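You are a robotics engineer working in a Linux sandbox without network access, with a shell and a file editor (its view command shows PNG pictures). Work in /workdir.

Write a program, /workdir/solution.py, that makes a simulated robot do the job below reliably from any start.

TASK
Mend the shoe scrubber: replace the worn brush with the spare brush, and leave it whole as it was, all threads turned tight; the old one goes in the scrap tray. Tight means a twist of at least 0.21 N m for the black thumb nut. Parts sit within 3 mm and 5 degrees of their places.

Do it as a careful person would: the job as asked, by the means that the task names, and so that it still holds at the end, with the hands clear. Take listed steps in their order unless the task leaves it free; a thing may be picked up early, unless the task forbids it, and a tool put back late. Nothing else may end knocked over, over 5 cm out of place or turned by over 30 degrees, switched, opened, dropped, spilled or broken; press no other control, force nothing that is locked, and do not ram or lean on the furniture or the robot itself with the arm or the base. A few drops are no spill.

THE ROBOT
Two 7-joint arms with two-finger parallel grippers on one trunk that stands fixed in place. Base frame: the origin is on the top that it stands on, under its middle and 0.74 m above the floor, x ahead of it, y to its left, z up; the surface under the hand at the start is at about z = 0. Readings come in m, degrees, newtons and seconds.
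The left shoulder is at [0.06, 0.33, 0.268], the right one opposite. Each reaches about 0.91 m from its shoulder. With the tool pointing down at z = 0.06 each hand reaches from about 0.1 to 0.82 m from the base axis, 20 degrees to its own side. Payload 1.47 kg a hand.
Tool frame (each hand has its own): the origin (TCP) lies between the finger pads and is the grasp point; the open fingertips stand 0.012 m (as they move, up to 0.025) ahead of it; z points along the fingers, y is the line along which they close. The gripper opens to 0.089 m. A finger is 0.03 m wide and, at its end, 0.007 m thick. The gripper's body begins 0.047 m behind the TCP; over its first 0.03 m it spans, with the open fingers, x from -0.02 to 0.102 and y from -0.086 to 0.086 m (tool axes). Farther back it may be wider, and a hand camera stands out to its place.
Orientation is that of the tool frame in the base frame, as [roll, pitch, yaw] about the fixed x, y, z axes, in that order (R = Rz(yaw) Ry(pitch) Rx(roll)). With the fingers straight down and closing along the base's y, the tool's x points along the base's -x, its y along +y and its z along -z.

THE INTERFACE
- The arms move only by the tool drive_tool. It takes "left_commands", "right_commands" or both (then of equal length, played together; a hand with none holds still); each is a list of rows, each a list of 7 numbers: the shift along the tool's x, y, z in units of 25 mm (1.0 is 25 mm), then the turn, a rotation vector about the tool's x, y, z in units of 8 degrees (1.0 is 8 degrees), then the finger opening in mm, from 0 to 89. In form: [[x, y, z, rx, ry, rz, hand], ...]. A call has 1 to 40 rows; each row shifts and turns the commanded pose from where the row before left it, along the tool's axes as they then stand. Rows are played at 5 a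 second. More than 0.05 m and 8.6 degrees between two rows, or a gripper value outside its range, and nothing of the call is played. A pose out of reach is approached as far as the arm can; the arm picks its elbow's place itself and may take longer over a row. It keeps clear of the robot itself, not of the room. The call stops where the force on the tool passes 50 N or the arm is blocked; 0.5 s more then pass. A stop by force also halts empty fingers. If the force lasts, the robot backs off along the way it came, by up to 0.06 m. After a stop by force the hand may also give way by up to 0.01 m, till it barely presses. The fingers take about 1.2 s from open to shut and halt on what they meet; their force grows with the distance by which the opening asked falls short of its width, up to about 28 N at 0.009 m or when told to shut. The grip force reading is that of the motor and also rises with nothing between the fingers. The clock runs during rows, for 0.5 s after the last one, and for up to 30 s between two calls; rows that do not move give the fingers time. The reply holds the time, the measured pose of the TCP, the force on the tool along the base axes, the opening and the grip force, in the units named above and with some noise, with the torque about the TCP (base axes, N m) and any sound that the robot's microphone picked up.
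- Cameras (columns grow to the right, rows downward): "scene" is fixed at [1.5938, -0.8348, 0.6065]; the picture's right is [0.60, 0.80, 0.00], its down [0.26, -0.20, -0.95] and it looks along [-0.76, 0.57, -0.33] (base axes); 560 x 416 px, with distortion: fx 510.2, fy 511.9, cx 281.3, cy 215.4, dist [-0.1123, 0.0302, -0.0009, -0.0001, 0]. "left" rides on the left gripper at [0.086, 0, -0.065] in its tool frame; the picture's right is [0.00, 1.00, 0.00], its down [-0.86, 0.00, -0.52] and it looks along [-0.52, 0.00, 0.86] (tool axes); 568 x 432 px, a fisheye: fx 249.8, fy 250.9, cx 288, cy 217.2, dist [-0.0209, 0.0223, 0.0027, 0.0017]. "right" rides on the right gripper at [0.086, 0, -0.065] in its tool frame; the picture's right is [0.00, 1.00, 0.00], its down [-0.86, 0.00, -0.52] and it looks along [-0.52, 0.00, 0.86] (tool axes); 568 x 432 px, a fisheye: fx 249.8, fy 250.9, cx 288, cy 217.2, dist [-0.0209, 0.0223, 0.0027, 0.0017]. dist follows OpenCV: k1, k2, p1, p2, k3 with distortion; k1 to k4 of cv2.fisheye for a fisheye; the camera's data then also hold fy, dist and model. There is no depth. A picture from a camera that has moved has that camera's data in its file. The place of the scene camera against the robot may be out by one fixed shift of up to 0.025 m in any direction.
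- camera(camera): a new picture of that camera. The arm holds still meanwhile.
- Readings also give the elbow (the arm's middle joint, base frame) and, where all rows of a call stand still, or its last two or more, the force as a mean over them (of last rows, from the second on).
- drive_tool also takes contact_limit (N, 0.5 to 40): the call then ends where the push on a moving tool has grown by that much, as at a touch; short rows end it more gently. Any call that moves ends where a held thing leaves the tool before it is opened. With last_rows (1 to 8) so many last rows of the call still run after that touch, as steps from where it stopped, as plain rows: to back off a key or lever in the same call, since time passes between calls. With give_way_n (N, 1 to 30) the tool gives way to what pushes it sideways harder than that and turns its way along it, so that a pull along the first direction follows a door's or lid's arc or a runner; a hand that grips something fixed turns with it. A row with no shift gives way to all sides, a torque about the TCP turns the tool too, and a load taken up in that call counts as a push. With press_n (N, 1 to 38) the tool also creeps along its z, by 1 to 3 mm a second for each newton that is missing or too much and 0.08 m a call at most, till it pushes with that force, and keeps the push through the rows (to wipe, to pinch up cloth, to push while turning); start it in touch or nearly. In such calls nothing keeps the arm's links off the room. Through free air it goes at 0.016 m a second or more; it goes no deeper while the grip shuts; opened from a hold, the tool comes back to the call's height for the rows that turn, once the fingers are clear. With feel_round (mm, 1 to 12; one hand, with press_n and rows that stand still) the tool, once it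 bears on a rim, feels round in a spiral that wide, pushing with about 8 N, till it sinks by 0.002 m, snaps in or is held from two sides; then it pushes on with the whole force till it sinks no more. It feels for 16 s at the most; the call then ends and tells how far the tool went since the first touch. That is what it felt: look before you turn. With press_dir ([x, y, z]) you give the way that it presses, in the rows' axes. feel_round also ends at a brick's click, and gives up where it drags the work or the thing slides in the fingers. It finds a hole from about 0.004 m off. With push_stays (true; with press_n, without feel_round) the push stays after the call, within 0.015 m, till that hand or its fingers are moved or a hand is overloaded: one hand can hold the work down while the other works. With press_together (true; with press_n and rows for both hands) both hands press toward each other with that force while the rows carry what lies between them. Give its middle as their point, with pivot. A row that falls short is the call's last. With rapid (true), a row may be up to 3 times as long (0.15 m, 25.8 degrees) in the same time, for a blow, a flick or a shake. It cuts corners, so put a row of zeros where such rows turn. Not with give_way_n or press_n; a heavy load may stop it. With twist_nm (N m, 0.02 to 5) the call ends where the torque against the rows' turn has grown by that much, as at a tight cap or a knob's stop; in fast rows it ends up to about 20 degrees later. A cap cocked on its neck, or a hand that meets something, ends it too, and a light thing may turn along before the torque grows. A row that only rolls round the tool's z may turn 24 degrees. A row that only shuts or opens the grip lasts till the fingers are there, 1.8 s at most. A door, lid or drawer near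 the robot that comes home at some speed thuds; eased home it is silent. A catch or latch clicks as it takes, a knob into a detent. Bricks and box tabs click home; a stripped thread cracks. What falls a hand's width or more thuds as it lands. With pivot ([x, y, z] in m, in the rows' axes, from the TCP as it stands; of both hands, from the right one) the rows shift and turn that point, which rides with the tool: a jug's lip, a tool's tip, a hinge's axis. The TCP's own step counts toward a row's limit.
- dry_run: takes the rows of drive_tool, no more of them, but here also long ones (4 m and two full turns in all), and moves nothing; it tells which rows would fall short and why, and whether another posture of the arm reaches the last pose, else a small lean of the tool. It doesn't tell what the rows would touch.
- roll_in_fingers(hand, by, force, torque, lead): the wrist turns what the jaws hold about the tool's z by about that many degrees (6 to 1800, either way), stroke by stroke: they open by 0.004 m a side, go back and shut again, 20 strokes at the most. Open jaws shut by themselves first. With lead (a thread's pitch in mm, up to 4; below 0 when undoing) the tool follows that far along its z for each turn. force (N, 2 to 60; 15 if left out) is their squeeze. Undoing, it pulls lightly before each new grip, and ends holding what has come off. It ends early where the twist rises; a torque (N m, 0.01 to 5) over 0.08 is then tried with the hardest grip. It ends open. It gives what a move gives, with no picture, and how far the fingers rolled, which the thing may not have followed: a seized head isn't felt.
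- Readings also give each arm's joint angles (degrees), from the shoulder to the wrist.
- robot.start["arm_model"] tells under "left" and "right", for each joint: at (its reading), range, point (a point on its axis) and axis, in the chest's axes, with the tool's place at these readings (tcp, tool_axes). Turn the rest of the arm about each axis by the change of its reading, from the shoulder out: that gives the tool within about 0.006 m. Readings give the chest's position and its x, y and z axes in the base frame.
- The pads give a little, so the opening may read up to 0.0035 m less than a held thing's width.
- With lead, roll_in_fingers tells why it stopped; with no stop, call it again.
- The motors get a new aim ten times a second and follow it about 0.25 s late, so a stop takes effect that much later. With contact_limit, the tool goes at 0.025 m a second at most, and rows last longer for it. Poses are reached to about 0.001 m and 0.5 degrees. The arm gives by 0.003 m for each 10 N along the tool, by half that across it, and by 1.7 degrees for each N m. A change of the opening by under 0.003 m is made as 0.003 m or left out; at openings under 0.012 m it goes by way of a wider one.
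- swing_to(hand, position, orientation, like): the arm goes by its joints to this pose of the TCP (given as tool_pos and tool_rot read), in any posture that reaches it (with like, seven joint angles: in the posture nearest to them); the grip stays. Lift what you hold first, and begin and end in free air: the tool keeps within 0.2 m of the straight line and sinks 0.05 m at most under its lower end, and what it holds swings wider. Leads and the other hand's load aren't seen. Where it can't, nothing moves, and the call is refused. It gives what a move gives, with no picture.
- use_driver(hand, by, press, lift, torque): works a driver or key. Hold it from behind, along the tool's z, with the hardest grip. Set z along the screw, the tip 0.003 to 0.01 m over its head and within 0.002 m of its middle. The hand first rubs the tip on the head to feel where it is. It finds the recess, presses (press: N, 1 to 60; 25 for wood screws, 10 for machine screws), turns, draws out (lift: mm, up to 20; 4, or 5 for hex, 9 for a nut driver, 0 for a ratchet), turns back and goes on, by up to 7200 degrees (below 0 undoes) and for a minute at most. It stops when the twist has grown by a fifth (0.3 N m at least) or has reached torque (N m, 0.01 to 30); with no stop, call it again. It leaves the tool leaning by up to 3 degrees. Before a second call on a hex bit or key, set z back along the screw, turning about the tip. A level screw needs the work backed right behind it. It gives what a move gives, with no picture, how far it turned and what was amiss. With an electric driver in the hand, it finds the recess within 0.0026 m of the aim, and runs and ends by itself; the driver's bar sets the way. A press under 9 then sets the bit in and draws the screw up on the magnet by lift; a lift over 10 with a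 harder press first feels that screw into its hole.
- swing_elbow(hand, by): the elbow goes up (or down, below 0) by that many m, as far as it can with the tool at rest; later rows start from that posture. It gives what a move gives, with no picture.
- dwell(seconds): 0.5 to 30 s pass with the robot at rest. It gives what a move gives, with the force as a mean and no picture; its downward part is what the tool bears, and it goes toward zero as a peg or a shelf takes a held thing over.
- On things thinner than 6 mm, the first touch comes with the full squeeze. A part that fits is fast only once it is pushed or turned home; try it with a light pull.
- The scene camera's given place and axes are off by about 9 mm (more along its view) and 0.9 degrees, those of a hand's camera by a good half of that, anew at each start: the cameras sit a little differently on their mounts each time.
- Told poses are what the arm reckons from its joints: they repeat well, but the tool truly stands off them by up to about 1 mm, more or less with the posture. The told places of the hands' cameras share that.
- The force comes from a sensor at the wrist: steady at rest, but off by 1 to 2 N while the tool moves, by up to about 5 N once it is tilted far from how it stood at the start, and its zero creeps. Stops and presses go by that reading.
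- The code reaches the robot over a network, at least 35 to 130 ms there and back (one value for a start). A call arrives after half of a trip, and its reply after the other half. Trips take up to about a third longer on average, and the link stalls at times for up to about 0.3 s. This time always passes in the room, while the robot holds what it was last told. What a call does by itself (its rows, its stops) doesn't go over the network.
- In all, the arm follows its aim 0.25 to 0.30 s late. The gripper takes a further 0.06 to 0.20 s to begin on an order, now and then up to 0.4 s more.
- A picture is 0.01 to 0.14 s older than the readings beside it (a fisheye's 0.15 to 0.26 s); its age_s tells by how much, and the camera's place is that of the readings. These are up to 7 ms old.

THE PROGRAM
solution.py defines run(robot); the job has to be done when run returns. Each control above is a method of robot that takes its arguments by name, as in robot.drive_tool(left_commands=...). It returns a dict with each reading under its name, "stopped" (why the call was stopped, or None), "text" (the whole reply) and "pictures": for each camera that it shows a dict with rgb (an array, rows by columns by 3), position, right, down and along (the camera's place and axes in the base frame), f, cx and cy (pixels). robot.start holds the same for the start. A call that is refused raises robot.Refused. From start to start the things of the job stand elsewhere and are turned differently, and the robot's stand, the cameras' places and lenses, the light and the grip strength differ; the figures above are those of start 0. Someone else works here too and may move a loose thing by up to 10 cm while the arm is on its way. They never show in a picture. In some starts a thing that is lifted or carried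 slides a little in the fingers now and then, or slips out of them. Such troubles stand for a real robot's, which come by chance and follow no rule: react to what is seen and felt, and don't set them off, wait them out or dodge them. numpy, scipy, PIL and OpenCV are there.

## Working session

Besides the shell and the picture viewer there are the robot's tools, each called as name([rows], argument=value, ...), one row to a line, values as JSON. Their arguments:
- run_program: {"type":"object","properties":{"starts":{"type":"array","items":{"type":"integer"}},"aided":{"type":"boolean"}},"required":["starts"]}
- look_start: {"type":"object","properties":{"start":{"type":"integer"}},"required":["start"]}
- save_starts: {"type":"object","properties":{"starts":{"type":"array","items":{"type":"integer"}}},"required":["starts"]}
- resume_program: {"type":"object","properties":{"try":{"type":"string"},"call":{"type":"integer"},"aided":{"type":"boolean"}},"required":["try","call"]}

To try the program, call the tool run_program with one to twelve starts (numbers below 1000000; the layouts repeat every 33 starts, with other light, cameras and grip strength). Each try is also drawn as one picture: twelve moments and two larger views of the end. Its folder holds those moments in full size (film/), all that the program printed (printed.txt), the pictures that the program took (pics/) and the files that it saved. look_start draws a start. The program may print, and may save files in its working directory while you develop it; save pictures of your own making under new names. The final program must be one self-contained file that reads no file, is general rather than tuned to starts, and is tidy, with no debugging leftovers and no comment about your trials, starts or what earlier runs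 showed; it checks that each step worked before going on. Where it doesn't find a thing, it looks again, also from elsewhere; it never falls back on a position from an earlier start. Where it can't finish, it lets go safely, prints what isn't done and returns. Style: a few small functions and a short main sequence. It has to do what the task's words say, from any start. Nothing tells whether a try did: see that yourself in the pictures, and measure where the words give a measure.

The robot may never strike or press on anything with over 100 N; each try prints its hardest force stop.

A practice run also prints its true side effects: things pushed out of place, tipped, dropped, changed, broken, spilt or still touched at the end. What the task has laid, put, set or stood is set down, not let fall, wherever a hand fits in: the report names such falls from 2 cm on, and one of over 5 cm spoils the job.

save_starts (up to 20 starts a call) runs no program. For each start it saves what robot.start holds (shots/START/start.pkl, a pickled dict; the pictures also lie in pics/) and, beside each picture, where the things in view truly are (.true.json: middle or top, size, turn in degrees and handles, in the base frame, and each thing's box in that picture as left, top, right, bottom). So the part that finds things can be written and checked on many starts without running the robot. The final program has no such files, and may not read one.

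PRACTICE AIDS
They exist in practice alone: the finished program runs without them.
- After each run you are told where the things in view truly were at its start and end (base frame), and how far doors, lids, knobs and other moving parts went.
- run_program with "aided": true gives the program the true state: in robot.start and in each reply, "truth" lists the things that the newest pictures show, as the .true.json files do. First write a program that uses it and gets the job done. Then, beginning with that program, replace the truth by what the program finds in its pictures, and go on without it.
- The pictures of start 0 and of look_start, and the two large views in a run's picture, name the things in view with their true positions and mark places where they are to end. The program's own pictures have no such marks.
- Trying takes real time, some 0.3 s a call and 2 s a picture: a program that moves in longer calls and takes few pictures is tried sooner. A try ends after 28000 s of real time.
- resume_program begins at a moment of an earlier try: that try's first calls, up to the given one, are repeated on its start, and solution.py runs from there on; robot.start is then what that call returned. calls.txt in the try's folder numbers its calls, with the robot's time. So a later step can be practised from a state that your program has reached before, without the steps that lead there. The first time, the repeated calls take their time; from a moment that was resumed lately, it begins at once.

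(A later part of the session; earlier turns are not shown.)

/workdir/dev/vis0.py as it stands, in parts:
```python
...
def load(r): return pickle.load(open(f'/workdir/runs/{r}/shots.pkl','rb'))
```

```bash
cd /workdir; cat dev/vis0.py; cat dev/fit0.py; cat dev/dims.py; cat dev/p7.py; cat mont.py
```

```text
import numpy as np, cv2, pickle, json, glob
from scipy.spatial.transform import Rotation as Rot
from PIL import Image
def rz(a): return Rot.from_euler('z', a, degrees=True).as_matrix()
def frame(p,R=np.eye(3)):
    T=np.eye(4); T[:3,:3]=R; T[:3,3]=p; return T
def apply(T,P): return P@T[:3,:3].T+T[:3,3]
inv=np.linalg.inv
def twist(v): return frame(v[:3],Rot.from_rotvec(v[3:]).as_matrix())
def camT(pic): return frame(pic['position'],Rot.from_matrix(np.array([pic['right'],pic['down'],pic['along']]).T).as_matrix())
def pix(pic,Q):
    r=np.hypot(Q[...,0],Q[...,1])+1e-12; t=np.arctan2(r,Q[...,2]); k=pic['dist']; t2=t*t
    s=t*(1+t2*(k[0]+t2*(k[1]+t2*(k[2]+t2*k[3]))))/r
    return np.stack([pic['f']*s*Q[...,0]+pic['cx'],pic['fy']*s*Q[...,1]+pic['cy']],-1)
def rect(pic,Tcam,Tobj,z,xr,yr,res):
    X,Y=np.meshgrid(np.arange(*xr,res),np.arange(*yr,res))
    P=np.stack([X,Y,np.full_like(X,z)],-1)
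    uv=pix(pic,apply(inv(Tcam)@Tobj,P)).astype(np.float32)
    return cv2.remap(pic['rgb'],uv[...,0],uv[...,1],cv2.INTER_CUBIC)
def load(r): return pickle.load(open(f'/workdir/runs/{r}/shots.pkl','rb'))
from vis0 import *
from dataclasses import dataclass
def rpy(r): return Rot.from_euler('xyz', r, degrees=True).as_matrix()
def tip_reach(w): return np.interp(w,[0,.02,.032,.045,.06,.075,.089],[.025,.025,.0246,.0233,.021,.017,.0123])
def smooth(x,a,b): return np.clip((x-a)/(b-a),0,1)
class View:
    def __init__(s,hand,pic,state):
        s.hand,s.pic=hand,pic; s.told=camT(pic)
        s.tool=frame(state[hand+'_tool_pos'],rpy(state[hand+'_tool_rot'])); s.width=state[hand+'_gripper_width']
        s.rgb=cv2.GaussianBlur(pic['rgb'].astype(np.float32),(0,0),0.6)
        L=np.log(cv2.GaussianBlur(s.rgb,(0,0),0.6)+6)
        a,b,l=L[...,0]-L[...,1],L[...,2]-L[...,1],L[...,1]
        grey=(np.hypot(a,b)<0.17)&(l>4.4); grey[330:]=False
        if grey.sum()>2000:
            for _ in range(2):
                a,b,l=a-np.median(a[grey]),b-np.median(b[grey]),l-np.median(l[grey]); grey&=np.hypot(a,b)<0.05
        else: l=l-5.2
        s.a,s.b,s.l=a,b,l
        s.m=dict(green=smooth(-a,0.06,0.2),wood=smooth(a,0.06,0.14)*smooth(-a,-0.6,-0.45)*smooth(-b,0.1,0.2)*smooth(b,-0.95,-0.7),
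          black=smooth(-l,0.3,0.55)*smooth(-np.hypot(a,b),-0.25,-0.15), yellow=smooth(-b,0.65,0.95)*smooth(a,0,0.06)*smooth(-a,-0.45,-0.35),red=smooth(a,0.45,0.7))
def outline(cx,cy,hx,hy,r,step):
    P=[];N=[]
    for k,(sx,sy) in enumerate([(1,1),(-1,1),(-1,-1),(1,-1)]):
        n=max(1,int(round(r*np.pi/2/step*1.5)))
        for t in (k+(np.arange(n)+.5)/n)*np.pi/2:
            if r>0.003: N.append([np.cos(t),np.sin(t)]); P.append([sx*(hx-r)+r*np.cos(t),sy*(hy-r)+r*np.sin(t)])
    for sg in (1,-1):
        n=int(2*(hx-r)/step)
        for x in ((np.arange(n)+.5)/max(n,1)*2-1)*(hx-r): P.append([x,sg*hy]); N.append([0,sg])
        n=int(2*(hy-r)/step)
        for y in ((np.arange(n)+.5)/max(n,1)*2-1)*(hy-r): P.append([sg*hx,y]); N.append([sg,0])
    return np.array(P)+[cx,cy],np.array(N,float)
def solid(mat,x,y,z,r=0.002,hole=False): return dict(mat=mat,lo=np.array([x[0],y[0],z[0]]),hi=np.array([x[1],y[1],z[1]]),r=r,hole=hole)
def disc(mat,x,y,r,z,hole=False): return solid(mat,(x-r,x+r),(y-r,y+r),z,r,hole)
def blocked(P,C,lo,hi):
    d=C-P; d[np.abs(d)<1e-9]=1e-9
    t0,t1=(lo-P)/d,(hi-P)/d
    return np.maximum(np.minimum(t0,t1).max(1),0.0)<np.minimum(np.maximum(t0,t1).min(1),1)
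def hand_boxes(w):
    tip=tip_reach(w); out=[(np.array([-0.04,-0.06,-0.2]),np.array([0.043,0.06,-0.045]))]
    for sg in (1,-1):
        for x,y0,y1,z0,z1 in ((0.018,w/2-0.002,w/2+0.012,tip-0.045,tip+0.002),(0.018,w/2,w/2+0.028,tip-0.06,tip-0.018),(0.018,0.02,w/2+0.04,tip-0.1,tip-0.045)):
            out.append((np.array([-x,min(sg*y0,sg*y1),z0]),np.array([x,max(sg*y0,sg*y1),z1])))
    return out
def silhouette(model,C,step):
    Ps,Ns,Ms,Is=[],[],[],[]
    for i,s in enumerate(model):
        if s['mat'] is None: continue
        c,h=(s['lo']+s['hi'])/2,(s['hi']-s['lo'])/2
        p,n=outline(c[0],c[1],h[0],h[1],s['r'],min(step,h[0]/2) if s['r']>=h[0]-1e-6 else step)
        side=((C[:2]-p)*n).sum(1)>0
        if s['hole']: z=np.full(len(p),s['hi'][2]); n=-n
        else: z=np.where(side,s['lo'][2],s['hi'][2])
        P=np.c_[p,z]; N=np.c_[n,0*z]; ok=np.ones(len(P),bool)
        for j,o in enumerate(model):
            if j!=i and not o['hole']: ok&=~blocked(P+N*0.001+[0,0,0.0005],C,o['lo'],o['hi'])
        Ps.append(P[ok]);Ns.append(N[ok]);Ms+=[s['mat']]*ok.sum();Is+=[i]*ok.sum()
    return np.vstack(Ps),np.vstack(Ns),np.array(Ms),np.array(Is)
def sample(img,uv): return cv2.remap(img,uv[...,0].astype(np.float32),uv[...,1].astype(np.float32),cv2.INTER_LINEAR)
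def match(v,cam,model,pose,reach,step=0.004):
    T=inv(cam)@pose; C=inv(T)[:3,3]
    P,N,M,I=silhouette(model,C,step)
    uv=pix(v.pic,apply(T,P)); Q=apply(inv(v.tool)@pose,P); Ct=(inv(v.tool)@cam)[:3,3]
    H,W=v.l.shape
    ok=(uv[:,0]>5)&(uv[:,0]<W-5)&(uv[:,1]>5)&(uv[:,1]<H-5)&(np.hypot(uv[:,0]-v.pic['cx'],uv[:,1]-v.pic['cy'])<270)
    for lo,hi in hand_boxes(v.width): ok&=~blocked(Q,Ct,lo,hi)
    P,N,M,I,uv=P[ok],N[ok],M[ok],I[ok],uv[ok]
    if len(P)==0: return None
    t=pix(v.pic,apply(T,P+1e-4*np.cross(N,[0,0,1])))-uv; t/=np.linalg.norm(t,axis=1)[:,None]
    n=np.c_[t[:,1],-t[:,0]]; n*=np.sign(((pix(v.pic,apply(T,P+1e-4*N))-uv)*n).sum(1))[:,None]
    s=np.arange(-reach-3,reach+3.01,0.5)
    line=uv[:,None]+n[:,None]*s[None,:,None]
    prof=sum(sample(v.rgb,line+k*t[:,None]) for k in(-1,0,1))/3
    m=np.zeros(line.shape[:2])
    for mat in set(M): m[M==mat]=sample(v.m[mat],line[M==mat]) if mat!='any' else -s/10
    g=np.linalg.norm(prof[:,2:]-prof[:,:-2],axis=2)[:,5:-5]
    inside=np.maximum(m[:,:-12],m[:,3:-9]); outside=np.minimum(m[:,12:],m[:,9:-3])
    peak=np.zeros_like(g,bool); peak[:,1:-1]=(g[:,1:-1]>=g[:,:-2])&(g[:,1:-1]>g[:,2:])
    s=s[6:-6]
    score=peak*np.minimum(g,40)*np.clip(inside-outside,0,1)*np.exp(-0.5*(s/reach)**2)
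    k=np.clip(score.argmax(1),1,len(s)-2); r=np.arange(len(k))
    g0,g1,g2=g[r,k-1],g[r,k],g[r,k+1]
    off=s[k]+0.25*(g0-g2)/np.minimum(g0-2*g1+g2,-1e-6)
    good=score[r,k]>4
    return dict(P=P[good],N=N[good],n=n[good],uv=(uv+n*off[:,None])[good],I=I[good],total=len(P),all=uv,off=off[good])
def draw(v,cam,model,pose,reach=3,k=2):
    m=match(v,cam,model,pose,reach)
    im=cv2.resize(v.pic['rgb'],None,fx=k,fy=k,interpolation=cv2.INTER_CUBIC)
    if m:
        for p in m['all']: cv2.circle(im,tuple(np.round((p+.5)*k-.5).astype(int)),1,(255,0,0),-1)
        for p in m['uv']: cv2.circle(im,tuple(np.round((p+.5)*k-.5).astype(int)),1,(0,255,255),-1)
    return im
def fit(views,model,pose,mount,free=(0,1,5),calibrate=(),reaches=(12,8,5,3,2,2)):
    mount=dict(mount); nf=len(free)
    def unpack(x):
        d=np.zeros(6); d[list(free)]=x[:nf]
        return pose@twist(d),{**mount,**{h:mount[h]@twist(x[nf+6*i:nf+6*i+6]) for i,h in enumerate(calibrate)}}
    for reach in reaches:
        ms=[(v,m) for v in views if (m:=match(v,v.told@mount[v.hand],model,pose,reach)) and len(m['P'])]
        def res(x):
            T,mo=unpack(x)
            return np.concatenate([((pix(v.pic,apply(inv(v.told@mo[v.hand])@T,m['P']))-m['uv'])*m['n']).sum(1) for v,m in ms])
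        n=nf+6*len(calibrate); x=np.zeros(n); r0=res(x)
        J=np.array([(res(e*1e-5)-r0)/1e-5 for e in np.eye(n)]).T
        damp=np.array([1/(0.02 if f<3 else 0.3) for f in free]+[1/0.003]*0+([1/0.002]*3+[1/0.004]*3)*len(calibrate))**2
        for _ in range(6):
            w=1/(1+((r0+J@x)/(0.25*reach))**2)
            x=-np.linalg.solve(J.T@(J*w[:,None])+np.diag(damp),J.T@(w*r0))
        r=r0+J@x
        pose,mount=unpack(x)
    return pose,mount,dict(frac=(np.abs(r)<1).sum()/sum(m['total'] for v,m in ms),mad=np.median(np.abs(r)),n=len(r))
def views_of(r): return [View(s['cam'],s['pic'],s['state']) if s['cam']!='scene' else None for s in load(r)]
def show(T): return np.round(T[:3,3]*1000,2).tolist(),np.round(Rot.from_matrix(T[:3,:3]).as_euler('xyz',degrees=True),2).tolist()
import sys; sys.path.insert(0,'/workdir')
from fit0 import *
from mont import mont
from scipy.optimize import least_squares
def refine(items,build,D,keys,reaches=(5,3,2,2)):
    # items: [view, cam, pose, kind]; per-view free 6dof
    for reach in reaches:
        ms=[]
        for it in items:
            model=build(D,it[3]); m=match(it[0],it[1],model,it[2],reach)
            lo=np.array([model[i]['lo'] for i in m['I']]); hi=np.array([model[i]['hi'] for i in m['I']])
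            m['u']=(m['P']-lo)/(hi-lo); ms.append(m)
        def res(x):
            d={**D,**{k:D[k]+x[i]*1e-3 for i,k in enumerate(keys)}}; out=[]
            cache={}
            for j,(it,m) in enumerate(zip(items,ms)):
                if it[3] not in cache:
                    model=build(d,it[3]); cache[it[3]]=(np.array([s['lo'] for s in model]),np.array([s['hi'] for s in model]))
                lo,hi=cache[it[3]]; P=lo[m['I']]+m['u']*(hi-lo)[m['I']]
                T=it[2]@twist(x[len(keys)+6*j:][:6]*1e-3)
                out.append(((pix(it[0].pic,apply(inv(it[1])@T,P))-m['uv'])*m['n']).sum(1))
            return np.concatenate(out+[x[:len(keys)]*0.3,x[len(keys):]*0.1])
        n=len(keys)+6*len(items); r0=res(np.zeros(n)); J=np.array([(res(e*1e-2)-r0)/1e-2 for e in np.eye(n)]).T; x=np.zeros(n)
        for _ in range(8):
            w=1/(1+((r0+J@x)/(0.2*reach))**2); w[-n:]=1; x=-np.linalg.solve(J.T@(J*w[:,None]),J.T@(w*r0))
        D={**D,**{k:D[k]+x[i]*1e-3 for i,k in enumerate(keys)}}
        for j,it in enumerate(items): it[2]=it[2]@twist(x[len(keys)+6*j:][:6]*1e-3)
    print({k:round(float(D[k])*1000,2) for k in keys},'mad',np.median(np.abs(r0+J@x)))
    return D
D=dict(pz0=0,pz1=.007,pr=.012,b0=.076,b1=.090,by=.092,bz=.08,sx=.122,sy=.095,sz=.024,hy=.07,hr=.004,nr=.016,nz0=.092,nz1=.1035,nx=.108,hx=.108,
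   kx=.088,ky=.018,kz=.021,kc=.074,kh=.076,khr=.004,yx=.062,yy=.017,yz=.039)
def S(a,b): return sorted((a,b))
def build(D,kind):
    m=[solid('green',(-.13,.13),(-.108,.108),(D['pz0'],D['pz1']),D['pr'])]
    for s in(1,-1):
        if kind=='whole':
            m+=[solid('wood',S(s*D['b0'],s*D['b1']),(-D['by'],D['by']),(.024,D['bz'])),solid('any',S(s*.06,s*D['sx']),(-D['sy'],D['sy']),(.021,D['sz'])),
                solid(None,S(s*.056,s*.076),(-.086,.086),(.035,.078)),solid(None,S(s*.094,s*.122),(-.095,.095),(.007,.021)),
                disc('black',s*D['nx'],0,D['nr'],(D['nz0'],D['nz1'])),disc(None,s*.108,0,.008,(.024,.09))]
            m+=[disc('any',s*D['hx'],t*D['hy'],D['hr'],(.021,D['sz']),True) for t in(1,-1)]
        else:
            m+=[solid(None,S(s*.094,s*.122),(-.095,.095),(.007,.021)),disc(None,s*.108,0,.004,(.021,.096))]
        c=s*D['kc']
        m+=[solid('wood',(-D['kx'],D['kx']),(c-D['ky'],c+D['ky']),(.007,D['kz']),.005),solid('yellow',(-D['yx'],D['yx']),(c-D['yy'],c+D['yy']),(.021,D['yz']))]
        if kind!='whole': m+=[disc('any',t*D['kh'],c,D['khr'],(.007,D['kz']),True) for t in(1,-1)]
    return m
if __name__=='__main__':
    items=[]
    pose,mo=pickle.load(open('cal_003.pkl','rb')); V=views_of('003_start1')
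    items+=[[v,v.told@mo['left'],pose,'whole'] for v in V[:6]]
    pose,mo=pickle.load(open('cal_007.pkl','rb')); V=views_of('007_start1')
    items+=[[V[i],V[i].told@mo['right'],pose,'bare'] for i in (14,15,16,17,18,23,24,25,26)]
    I={'left':np.eye(4),'right':np.eye(4)}
    for r,p in [('008_start0',(.596,-.169,37)),('008_start2',(.324,.174,-138)),('008_start20',(.185,.033,-89))]:
        V=[v for v,s in zip(views_of(r),load(r)) if s['tag']=='calib']
        pose,mo,q=fit(V,build(D,'whole'),frame([*p[:2],0],rz(p[2])),I,calibrate=tuple({v.hand for v in V}),reaches=(16,12,8,5,3,2,2))
        print(r,show(pose),show(mo['left']),show(mo['right']),q)
        items+=[[v,v.told@mo[v.hand],pose,'whole'] for v in V]
    D=refine(items,build,D,[k for k in D if k not in('pr','pz0')])
    pickle.dump(D,open('D.pkl','wb'))
    mont([draw(items[i][0],items[i][1],build(D,items[i][3]),items[i][2])[:700,150:1000] for i in (0,4,8,14)],2,'/workdir/v/a.png')
import sys
def run(robot):
    sys.stdout=open('log.txt','w')
    b=Bot(robot); h='right'
    b.fly(left=([0.145,0.65,0.32],down(255)))
    P=np.array([0.3076,0.0259,0.111]); az=azim(h,P)+180
    b.fly(right=(P+[0,0,0.08],down(az-140))); b.brief(h)
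    o=b.call('swing_elbow',hand=h,by=0.2); b.brief(h,'elbow'); print(short(o))
    b.move(h,P,down(az-140),grip=44,step=0.02); b.brief(h)
    def drive(rows,**k): return b.call('drive_tool',right_commands=rows,**k)
    S=lambda w,n=1:[[0,0,0,0,0,0,w]]*n
    b.hand(h,20)
    for i in range(5):
        drive([[0,0,0,0,0,-3/8,20]]+S(20,2)); b.brief(h,'loosen')
    drive([[0,0,0,0,0,15/8/2,20]]*2+S(20,2)); b.brief(h,'back again')
    for i in range(9):
        drive(S(20)+[[0,0,-0.98/12/25,0,0,-23.5/8,20]]*12+S(20,2),rapid=True); b.brief(h,'turned')
        if i==8: break
        drive(S(42)+[[0,0,0,0,0,23.5/8,42]]*12+S(42)); b.brief(h,'back')
    b.grip[h]=20
    p,R=b.pose(h); b.move(h,p+[0,0,0.03],step=0.005,contact_limit=5); b.brief(h,'up'); b.look(h); print(tr(b.last,'black thumb nut'))
    for off in ([0,0],[.001,0],[.002,0],[.003,0],[0,.0015],[0,.0025],[0,0]):
        q=np.array([P[0]+off[0],P[1]+off[1],0.128])
        b.move(h,q); b.move(h,q); b.brief(h,f'over {off}')
        b.move(h,q-[0,0,0.014],step=0.001,contact_limit=4); b.call('dwell',seconds=0.5); b.brief(h,'  down')
    for i in range(10):
        o=drive(S(20)+[[0,0,0.98/12/25,0,0,23.5/8,20]]*12+S(20,2),rapid=True,twist_nm=0.1) if i<7 else drive(S(20)+[[0,0,0.98/36/25,0,0,7.8/8,20]]*36+S(20,2),twist_nm=0.1)
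        b.brief(h,'turned'); b.look(h); print(tr(b.last,'black thumb nut'))
        if o['stopped']: break
        drive(S(42)+[[0,0,0,0,0,-23.5/8,42]]*12+S(42)); b.brief(h,'back')
    for i in range(25):
        o=drive([[0,0,0,0,0,3/8,20]]+S(20,2)); b.brief(h,'tight'); print(short(o))
    b.hand(h,44); b.look(h); print(tr(b.last,'black thumb nut'),tr(b.last,'shoe scrubber base'))
    b.save(); sys.stdout.flush()
import sys, pickle, cv2, numpy as np
from PIL import Image
def mont(ims,cols,out,labels=None):
    h,w=ims[0].shape[:2]
    rows=(len(ims)+cols-1)//cols
    M=np.zeros((rows*h,cols*w,3),np.uint8)
    for i,im in enumerate(ims):
        im=np.ascontiguousarray(cv2.resize(im,(w,h)))
        cv2.putText(im,str(labels[i] if labels else i),(4,16),0,0.55,(255,0,255),2)
        M[i//cols*h:(i//cols+1)*h,i%cols*w:(i%cols+1)*w]=im
    Image.fromarray(M).save(out)
if __name__=='__main__':
    S=pickle.load(open(sys.argv[1]+'/shots.pkl','rb'))
    idx=eval(sys.argv[2]) if len(sys.argv)>2 else range(len(S))
    cols=int(sys.argv[3]) if len(sys.argv)>3 else 3
    k=float(sys.argv[4]) if len(sys.argv)>4 else 1
    box=eval(sys.argv[5]) if len(sys.argv)>5 else (0,0,568,432)
    mont([cv2.resize(S[i]['pic']['rgb'][box[1]:box[3],box[0]:box[2]],None,fx=k,fy=k,interpolation=cv2.INTER_CUBIC) for i in idx],cols,'v/a.png',[f"{i} {S[i]['tag']}" for i in idx])
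```

```bash
cd /workdir; cat all_true.txt | head -80; python3 -c "
import pickle
print(pickle.load(open('dev/D.pkl','rb')))
from dev.vis0 import *
for r in ['008_start0','008_start2','008_start20','008_start7','007_start1','006_start1','009_start1']:
    print(r,[(i,s['tag'],s['cam'][0]) for i,s in enumerate(load(r))])
"
```

```text
0 L [0.3845, 0.0729, 0.363] [180.0, 0.0, 180.0] R [0.6653, -0.3298, 0.2162] [180.0, 0.0, -180.0] [-0.0001, -0.0001, 0.268] [ 1.5938 -0.8348  0.6065]
     shoe scrubber base (0.596, -0.169, 0.048) [0.26, 0.216, 0.096] 37.0 0 [0.0, 0.096]
     spare brush (0.242, 0.096, 0.027) [0.176, 0.036, 0.032] -143.0 16 [0.0, 0.053]
     yellow sole brush (0.64, -0.228, 0.023) [0.176, 0.036, 0.032] 37.0 0 [0.007, 0.039]
     yellow sole brush (0.551, -0.109, 0.023) [0.176, 0.036, 0.032] 37.0 0 [0.007, 0.039]
     green side brush (0.524, -0.222, 0.052) [0.066, 0.19, 0.062] -143.0 0 [0.021, 0.083]
     green side brush (0.667, -0.116, 0.052) [0.066, 0.19, 0.062] 37.0 0 [0.021, 0.083]
     black thumb nut (0.509, -0.233, 0.093) [0.032, 0.032, 0.021] 37.0 0 [0.083, 0.104]
     black thumb nut (0.682, -0.104, 0.094) [0.032, 0.032, 0.021] 37.0 0 [0.083, 0.104]
     worn brush (0.596, -0.169, 0.023) [0.176, 0.036, 0.032] 37.0 0 [0.007, 0.039]
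     scrap (0.85, 0.08, 0.004) [0.234, 0.114] 0.0 None None
     shoe scrubber leaflet (0.607, 0.258, 0.133) [0.42, 0.193, 0.265] 0.0 0 [0.0, 0.265]
     brush rest (0.204, 0.05, 0.008) [0.2, 0.07, 0.015] 7.0 0 [0.0, 0.015]
1 L [0.3317, 0.3226, 0.359] [-180.0, 0.1, -179.9] R [0.4627, 0.0024, 0.2927] [180.0, 0.0, -180.0] [-0.0001, -0.0002, 0.2681] [-0.0199 -0.011   1.0727]
     shoe scrubber base (0.313, 0.134, 0.048) [0.26, 0.216, 0.096] -93.0 0 [0.0, 0.096]
     spare brush (0.363, 0.414, 0.028) [0.176, 0.036, 0.032] 81.0 8 [0.0, 0.056]
     yellow sole brush (0.239, 0.138, 0.023) [0.176, 0.036, 0.032] -93.0 0 [0.007, 0.039]
     yellow sole brush (0.387, 0.13, 0.023) [0.176, 0.036, 0.032] -93.0 0 [0.007, 0.039]
     green side brush (0.318, 0.223, 0.052) [0.066, 0.19, 0.062] 87.0 0 [0.021, 0.083]
     green side brush (0.308, 0.045, 0.052) [0.066, 0.19, 0.062] -93.0 0 [0.021, 0.083]
     black thumb nut (0.319, 0.242, 0.093) [0.032, 0.032, 0.021] -93.0 0 [0.083, 0.104]
     black thumb nut (0.307, 0.026, 0.093) [0.032, 0.032, 0.021] -93.0 0 [0.083, 0.104]
     worn brush (0.313, 0.134, 0.023) [0.176, 0.036, 0.032] -93.0 0 [0.007, 0.039]
     scrap (0.398, -0.16, 0.004) [0.234, 0.114] -121.0 None None
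     shoe scrubber leaflet (0.59, 0.214, 0.133) [0.42, 0.193, 0.265] -98.0 0 [0.0, 0.265]
     scrap tray (0.398, -0.16, 0.018) [0.24, 0.12, 0.035] -121.0 0 [0.0, 0.035]
     brush rest (0.381, 0.495, 0.008) [0.2, 0.07, 0.015] -84.0 0 [0.0, 0.015]
2 L [0.222, 0.6963, 0.361] [-180.0, 0.0, -180.0] R [0.391, 0.0194, 0.3802] [-180.0, 0.0, -179.9] [0.0, -0.0001, 0.2681] [-0.2289  1.0103  0.4722]
     shoe scrubber base (0.324, 0.174, 0.048) [0.26, 0.216, 0.096] -138.0 0 [0.0, 0.096]
     spare brush (0.4, 0.565, 0.025) [0.176, 0.036, 0.032] -159.0 0 [0.009, 0.041]
     yellow sole brush (0.275, 0.229, 0.023) [0.176, 0.036, 0.032] -138.0 0 [0.007, 0.039]
     yellow sole brush (0.373, 0.119, 0.023) [0.176, 0.036, 0.032] -138.0 0 [0.007, 0.039]
     green side brush (0.391, 0.233, 0.052) [0.066, 0.19, 0.062] 42.0 0 [0.021, 0.083]
     green side brush (0.257, 0.115, 0.052) [0.066, 0.19, 0.062] -138.0 0 [0.021, 0.083]
     black thumb nut (0.405, 0.246, 0.093) [0.032, 0.032, 0.021] -138.0 0 [0.083, 0.104]
     black thumb nut (0.243, 0.102, 0.094) [0.032, 0.032, 0.021] -138.0 0 [0.083, 0.104]
     worn brush (0.324, 0.174, 0.023) [0.176, 0.036, 0.032] -138.0 0 [0.007, 0.039]
     scrap (0.422, -0.138, 0.004) [0.234, 0.114] -99.0 None None
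     shoe scrubber leaflet (0.615, 0.146, 0.133) [0.42, 0.193, 0.265] -89.0 0 [0.0, 0.265]
     scrap tray (0.422, -0.138, 0.018) [0.24, 0.12, 0.035] -99.0 0 [0.0, 0.035]
     brush rest (0.378, 0.472, 0.008) [0.2, 0.07, 0.015] -101.0 0 [0.0, 0.015]
3 L [0.2446, 0.6856, 0.3568] [180.0, -0.1, 179.9] R [0.3868, -0.0595, 0.3088] [-180.0, 0.0, 180.0] [-0.0, -0.0, 0.2681] [-0.0175  0.0398  1.1468]
     shoe scrubber base (0.288, 0.125, 0.048) [0.26, 0.216, 0.096] -78.0 0 [0.0, 0.096]
     spare brush (0.388, 0.509, 0.03) [0.176, 0.036, 0.032] 53.0 8 [0.005, 0.055]
     yellow sole brush (0.216, 0.11, 0.023) [0.176, 0.036, 0.032] -78.0 0 [0.007, 0.039]
     yellow sole brush (0.361, 0.14, 0.023) [0.176, 0.036, 0.032] -78.0 0 [0.007, 0.039]
     green side brush (0.27, 0.212, 0.052) [0.066, 0.19, 0.062] 102.0 0 [0.021, 0.083]
     green side brush (0.306, 0.038, 0.052) [0.066, 0.19, 0.062] -78.0 0 [0.021, 0.083]
     black thumb nut (0.266, 0.231, 0.093) [0.032, 0.032, 0.021] -78.0 0 [0.083, 0.104]
     black thumb nut (0.31, 0.019, 0.094) [0.032, 0.032, 0.021] -78.0 0 [0.083, 0.104]
     worn brush (0.288, 0.125, 0.023) [0.176, 0.036, 0.032] -78.0 0 [0.007, 0.039]
     scrap (0.397, -0.179, 0.004) [0.234, 0.114] -109.0 None None
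     scrap tray (0.397, -0.179, 0.018) [0.24, 0.12, 0.035] -109.0 0 [0.0, 0.035]
     shoe scrubber leaflet (0.626, 0.186, 0.133) [0.42, 0.193, 0.265] -92.0 0 [0.0, 0.265]
4 L [0.3424, 0.1894, 0.375] [180.0, 0.1, 179.9] R [0.3788, -0.0984, 0.2886] [-180.0, 0.0, -179.9] [0.0, -0.0, 0.2681] [-0.0653  0.0589  1.138 ]
     shoe scrubber base (0.223, 0.034, 0.048) [0.26, 0.216, 0.096] -90.0 0 [0.0, 0.096]
     spare brush (0.374, 0.384, 0.028) [0.176, 0.036, 0.032] 106.0 8 [0.001, 0.056]
     yellow sole brush (0.149, 0.034, 0.023) [0.176, 0.036, 0.032] -90.0 0 [0.007, 0.039]
     yellow sole brush (0.297, 0.035, 0.023) [0.176, 0.036, 0.032] -90.0 0 [0.007, 0.039]
     green side brush (0.223, 0.123, 0.052) [0.066, 0.19, 0.062] 90.0 0 [0.021, 0.083]
     green side brush (0.223, -0.055, 0.052) [0.066, 0.19, 0.062] -90.0 0 [0.021, 0.083]
     black thumb nut (0.222, 0.142, 0.093) [0.032, 0.032, 0.021] -90.0 0 [0.083, 0.104]
     black thumb nut (0.223, -0.074, 0.094) [0.032, 0.032, 0.021] -90.0 0 [0.083, 0.104]
     worn brush (0.223, 0.034, 0.023) [0.176, 0.036, 0.032] -90.0 0 [0.007, 0.039]
     scrap (0.367, -0.29, 0.004) [0.234, 0.114] -68.0 None None
     scrap tray (0.367, -0.29, 0.018) [0.24, 0.12, 0.035] -68.0 0 [0.0, 0.035]
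     shoe scrubber leaflet (0.563, 0.134, 0.133) [0.42, 0.193, 0.265] -94.0 0 [0.0, 0.265]
     brush rest (0.353, 0.31, 0.008) [0.2, 0.07, 0.015] -93.0 0 [0.0, 0.015]
5 L [0.3816, 0.0887, 0.3162] [-180.0, 0.0, -179.9] R [0.4096, -0.2152, 0.3251] [-180.0, 0.0, -180.0] [0.0, 0.0001, 0.268] [-0.1197 -0.1591  1.1225]
     shoe scrubber base (0.232, 0.01, 0.048) [0.26, 0.216, 0.096] -63.0 0 [0.0, 0.096]
     spare brush (0.403, 0.412, 0.029) [0.176, 0.036, 0.032] 36.0 8 [0.004, 0.054]
     yellow sole brush (0.166, -0.023, 0.023) [0.176, 0.036, 0.032] -63.0 0 [0.007, 0.039]
     yellow sole brush (0.298, 0.044, 0.023) [0.176, 0.036, 0.032] -63.0 0 [0.007, 0.039]
     green side brush (0.192, 0.09, 0.052) [0.066, 0.19, 0.062] 117.0 0 [0.021, 0.083]
     green side brush (0.272, -0.069, 0.052) [0.066, 0.19, 0.062] -63.0 0 [0.021, 0.083]
     black thumb nut (0.183, 0.107, 0.093) [0.032, 0.032, 0.021] -63.0 0 [0.083, 0.104]
     black thumb nut (0.281, -0.086, 0.094) [0.032, 0.032, 0.021] -63.0 0 [0.083, 0.104]
     worn brush (0.232, 0.01, 0.023) [0.176, 0.036, 0.032] -63.0 0 [0.007, 0.039]
     scrap (0.442, -0.343, 0.004) [0.234, 0.114] -83.0 None None
     shoe scrubber leaflet (0.623, 0.036, 0.133) [0.42, 0.193, 0.265] -93.0 0 [0.0, 0.265]
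{'pz0': 0, 'pz1': np.float64(0.004431247364032339), 'pr': 0.012, 'b0': np.float64(0.07588131097629808), 'b1': np.float64(0.0898318275790194), 'by': np.float64(0.09196425402285127), 'bz': np.float64(0.07846810848058607), 'sx': np.float64(0.12180808256509536), 'sy': np.float64(0.09488656363185154), 'sz': np.float64(0.02377235874841933), 'hy': np.float64(0.0702138957867764), 'hr': np.float64(0.0042841186485709105), 'nr': np.float64(0.015866979360843952), 'nz0': np.float64(0.08964437736126171), 'nz1': np.float64(0.10221141269833361), 'nx': np.float64(0.10793161648352394), 'hx': np.float64(0.10800942450720563), 'kx': np.float64(0.08787050911619743), 'ky': np.float64(0.01821877892941112), 'kz': np.float64(0.0184984706985948), 'kc': np.float64(0.07399417510479751), 'kh': np.float64(0.07711349690016195), 'khr': np.float64(0.0038197526564637493), 'yx': np.float64(0.06306348892687548), 'yy': np.float64(0.01524621833114354), 'yz': np.float64(0.03237439295452109)}
008_start0 [(0, 'start', 's'), (1, 'start', 'r'), (2, 'start', 'l'), (3, 'survey', 'l'), (4, 'survey', 'r'), (5, 'calib', 'r'), (6, 'calib', 'r'), (7, 'calib', 'r'), (8, 'spare', 'r'), (9, 'spare', 'r'), (10, 'spare', 'r')]
008_start2 [(0, 'start', 's'), (1, 'start', 'r'), (2, 'start', 'l'), (3, 'survey', 'l'), (4, 'survey', 'r'), (5, 'calib', 'r'), (6, 'calib', 'r'), (7, 'calib', 'r'), (8, 'calib', 'l'), (9, 'calib', 'l'), (10, 'calib', 'l'), (11, 'spare', 'l'), (12, 'spare', 'l'), (13, 'spare', 'l')]
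008_start20 [(0, 'start', 's'), (1, 'start', 'r'), (2, 'start', 'l'), (3, 'survey', 'l'), (4, 'survey', 'r'), (5, 'calib', 'r'), (6, 'calib', 'r'), (7, 'calib', 'r'), (8, 'calib', 'l'), (9, 'calib', 'l'), (10, 'calib', 'l'), (11, 'spare', 'l'), (12, 'spare', 'l'), (13, 'spare', 'l')]
008_start7 [(0, 'start', 's'), (1, 'start', 'r'), (2, 'start', 'l'), (3, 'survey', 'l'), (4, 'survey', 'r'), (5, 'calib', 'r'), (6, 'calib', 'r'), (7, 'calib', 'r'), (8, 'calib', 'r'), (9, 'calib', 'l'), (10, 'calib', 'l'), (11, 'calib', 'l'), (12, 'calib', 'l'), (13, 'spare', 'l'), (14, 'spare', 'l'), (15, 'spare', 'l')]
007_start1 [(0, 'held', 'l'), (1, 'set', 'l'), (2, 'above', 'r'), (3, 'grip', 'r'), (4, 'lift', 'r'), (5, 'up', 'r'), (6, 'set', 'r'), (7, 'set', 'r'), (8, 'above', 'r'), (9, 'grip', 'r'), (10, 'lift', 'r'), (11, 'up', 'r'), (12, 'set', 'r'), (13, 'set', 'r'), (14, 'bare', 'r'), (15, 'bare', 'r'), (16, 'bare', 'r'), (17, 'bare', 'r'), (18, 'bare', 'r'), (19, 'worn', 'r'), (20, 'worn', 'r'), (21, 'worn', 'r'), (22, 'tray', 'r'), (23, 'bare', 'r'), (24, 'bare', 'r'), (25, 'bare', 'r'), (26, 'bare', 'r')]
006_start1 [(0, 'held', 'l'), (1, 'set', 'l'), (2, 'set', 'l'), (3, 'stud', 'l'), (4, 'stud', 'l'), (5, '', 'l'), (6, '', 'l')]
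009_start1 [(0, 'start', 's'), (1, 'start', 'r'), (2, 'start', 'l'), (3, '', 'r'), (4, '', 'r'), (5, '', 'r'), (6, '', 'r'), (7, '', 'r'), (8, '', 'r'), (9, '', 'r'), (10, '', 'r'), (11, '', 'r'), (12, '', 'r'), (13, '', 'r')]
```

```bash
cd /workdir; python3 mont.py runs/008_start2 "range(9)" 3 0.8; cp v/a.png v/b.png; python3 mont.py runs/008_start0 "range(9)" 3 0.8
```

```text
(no output)
```

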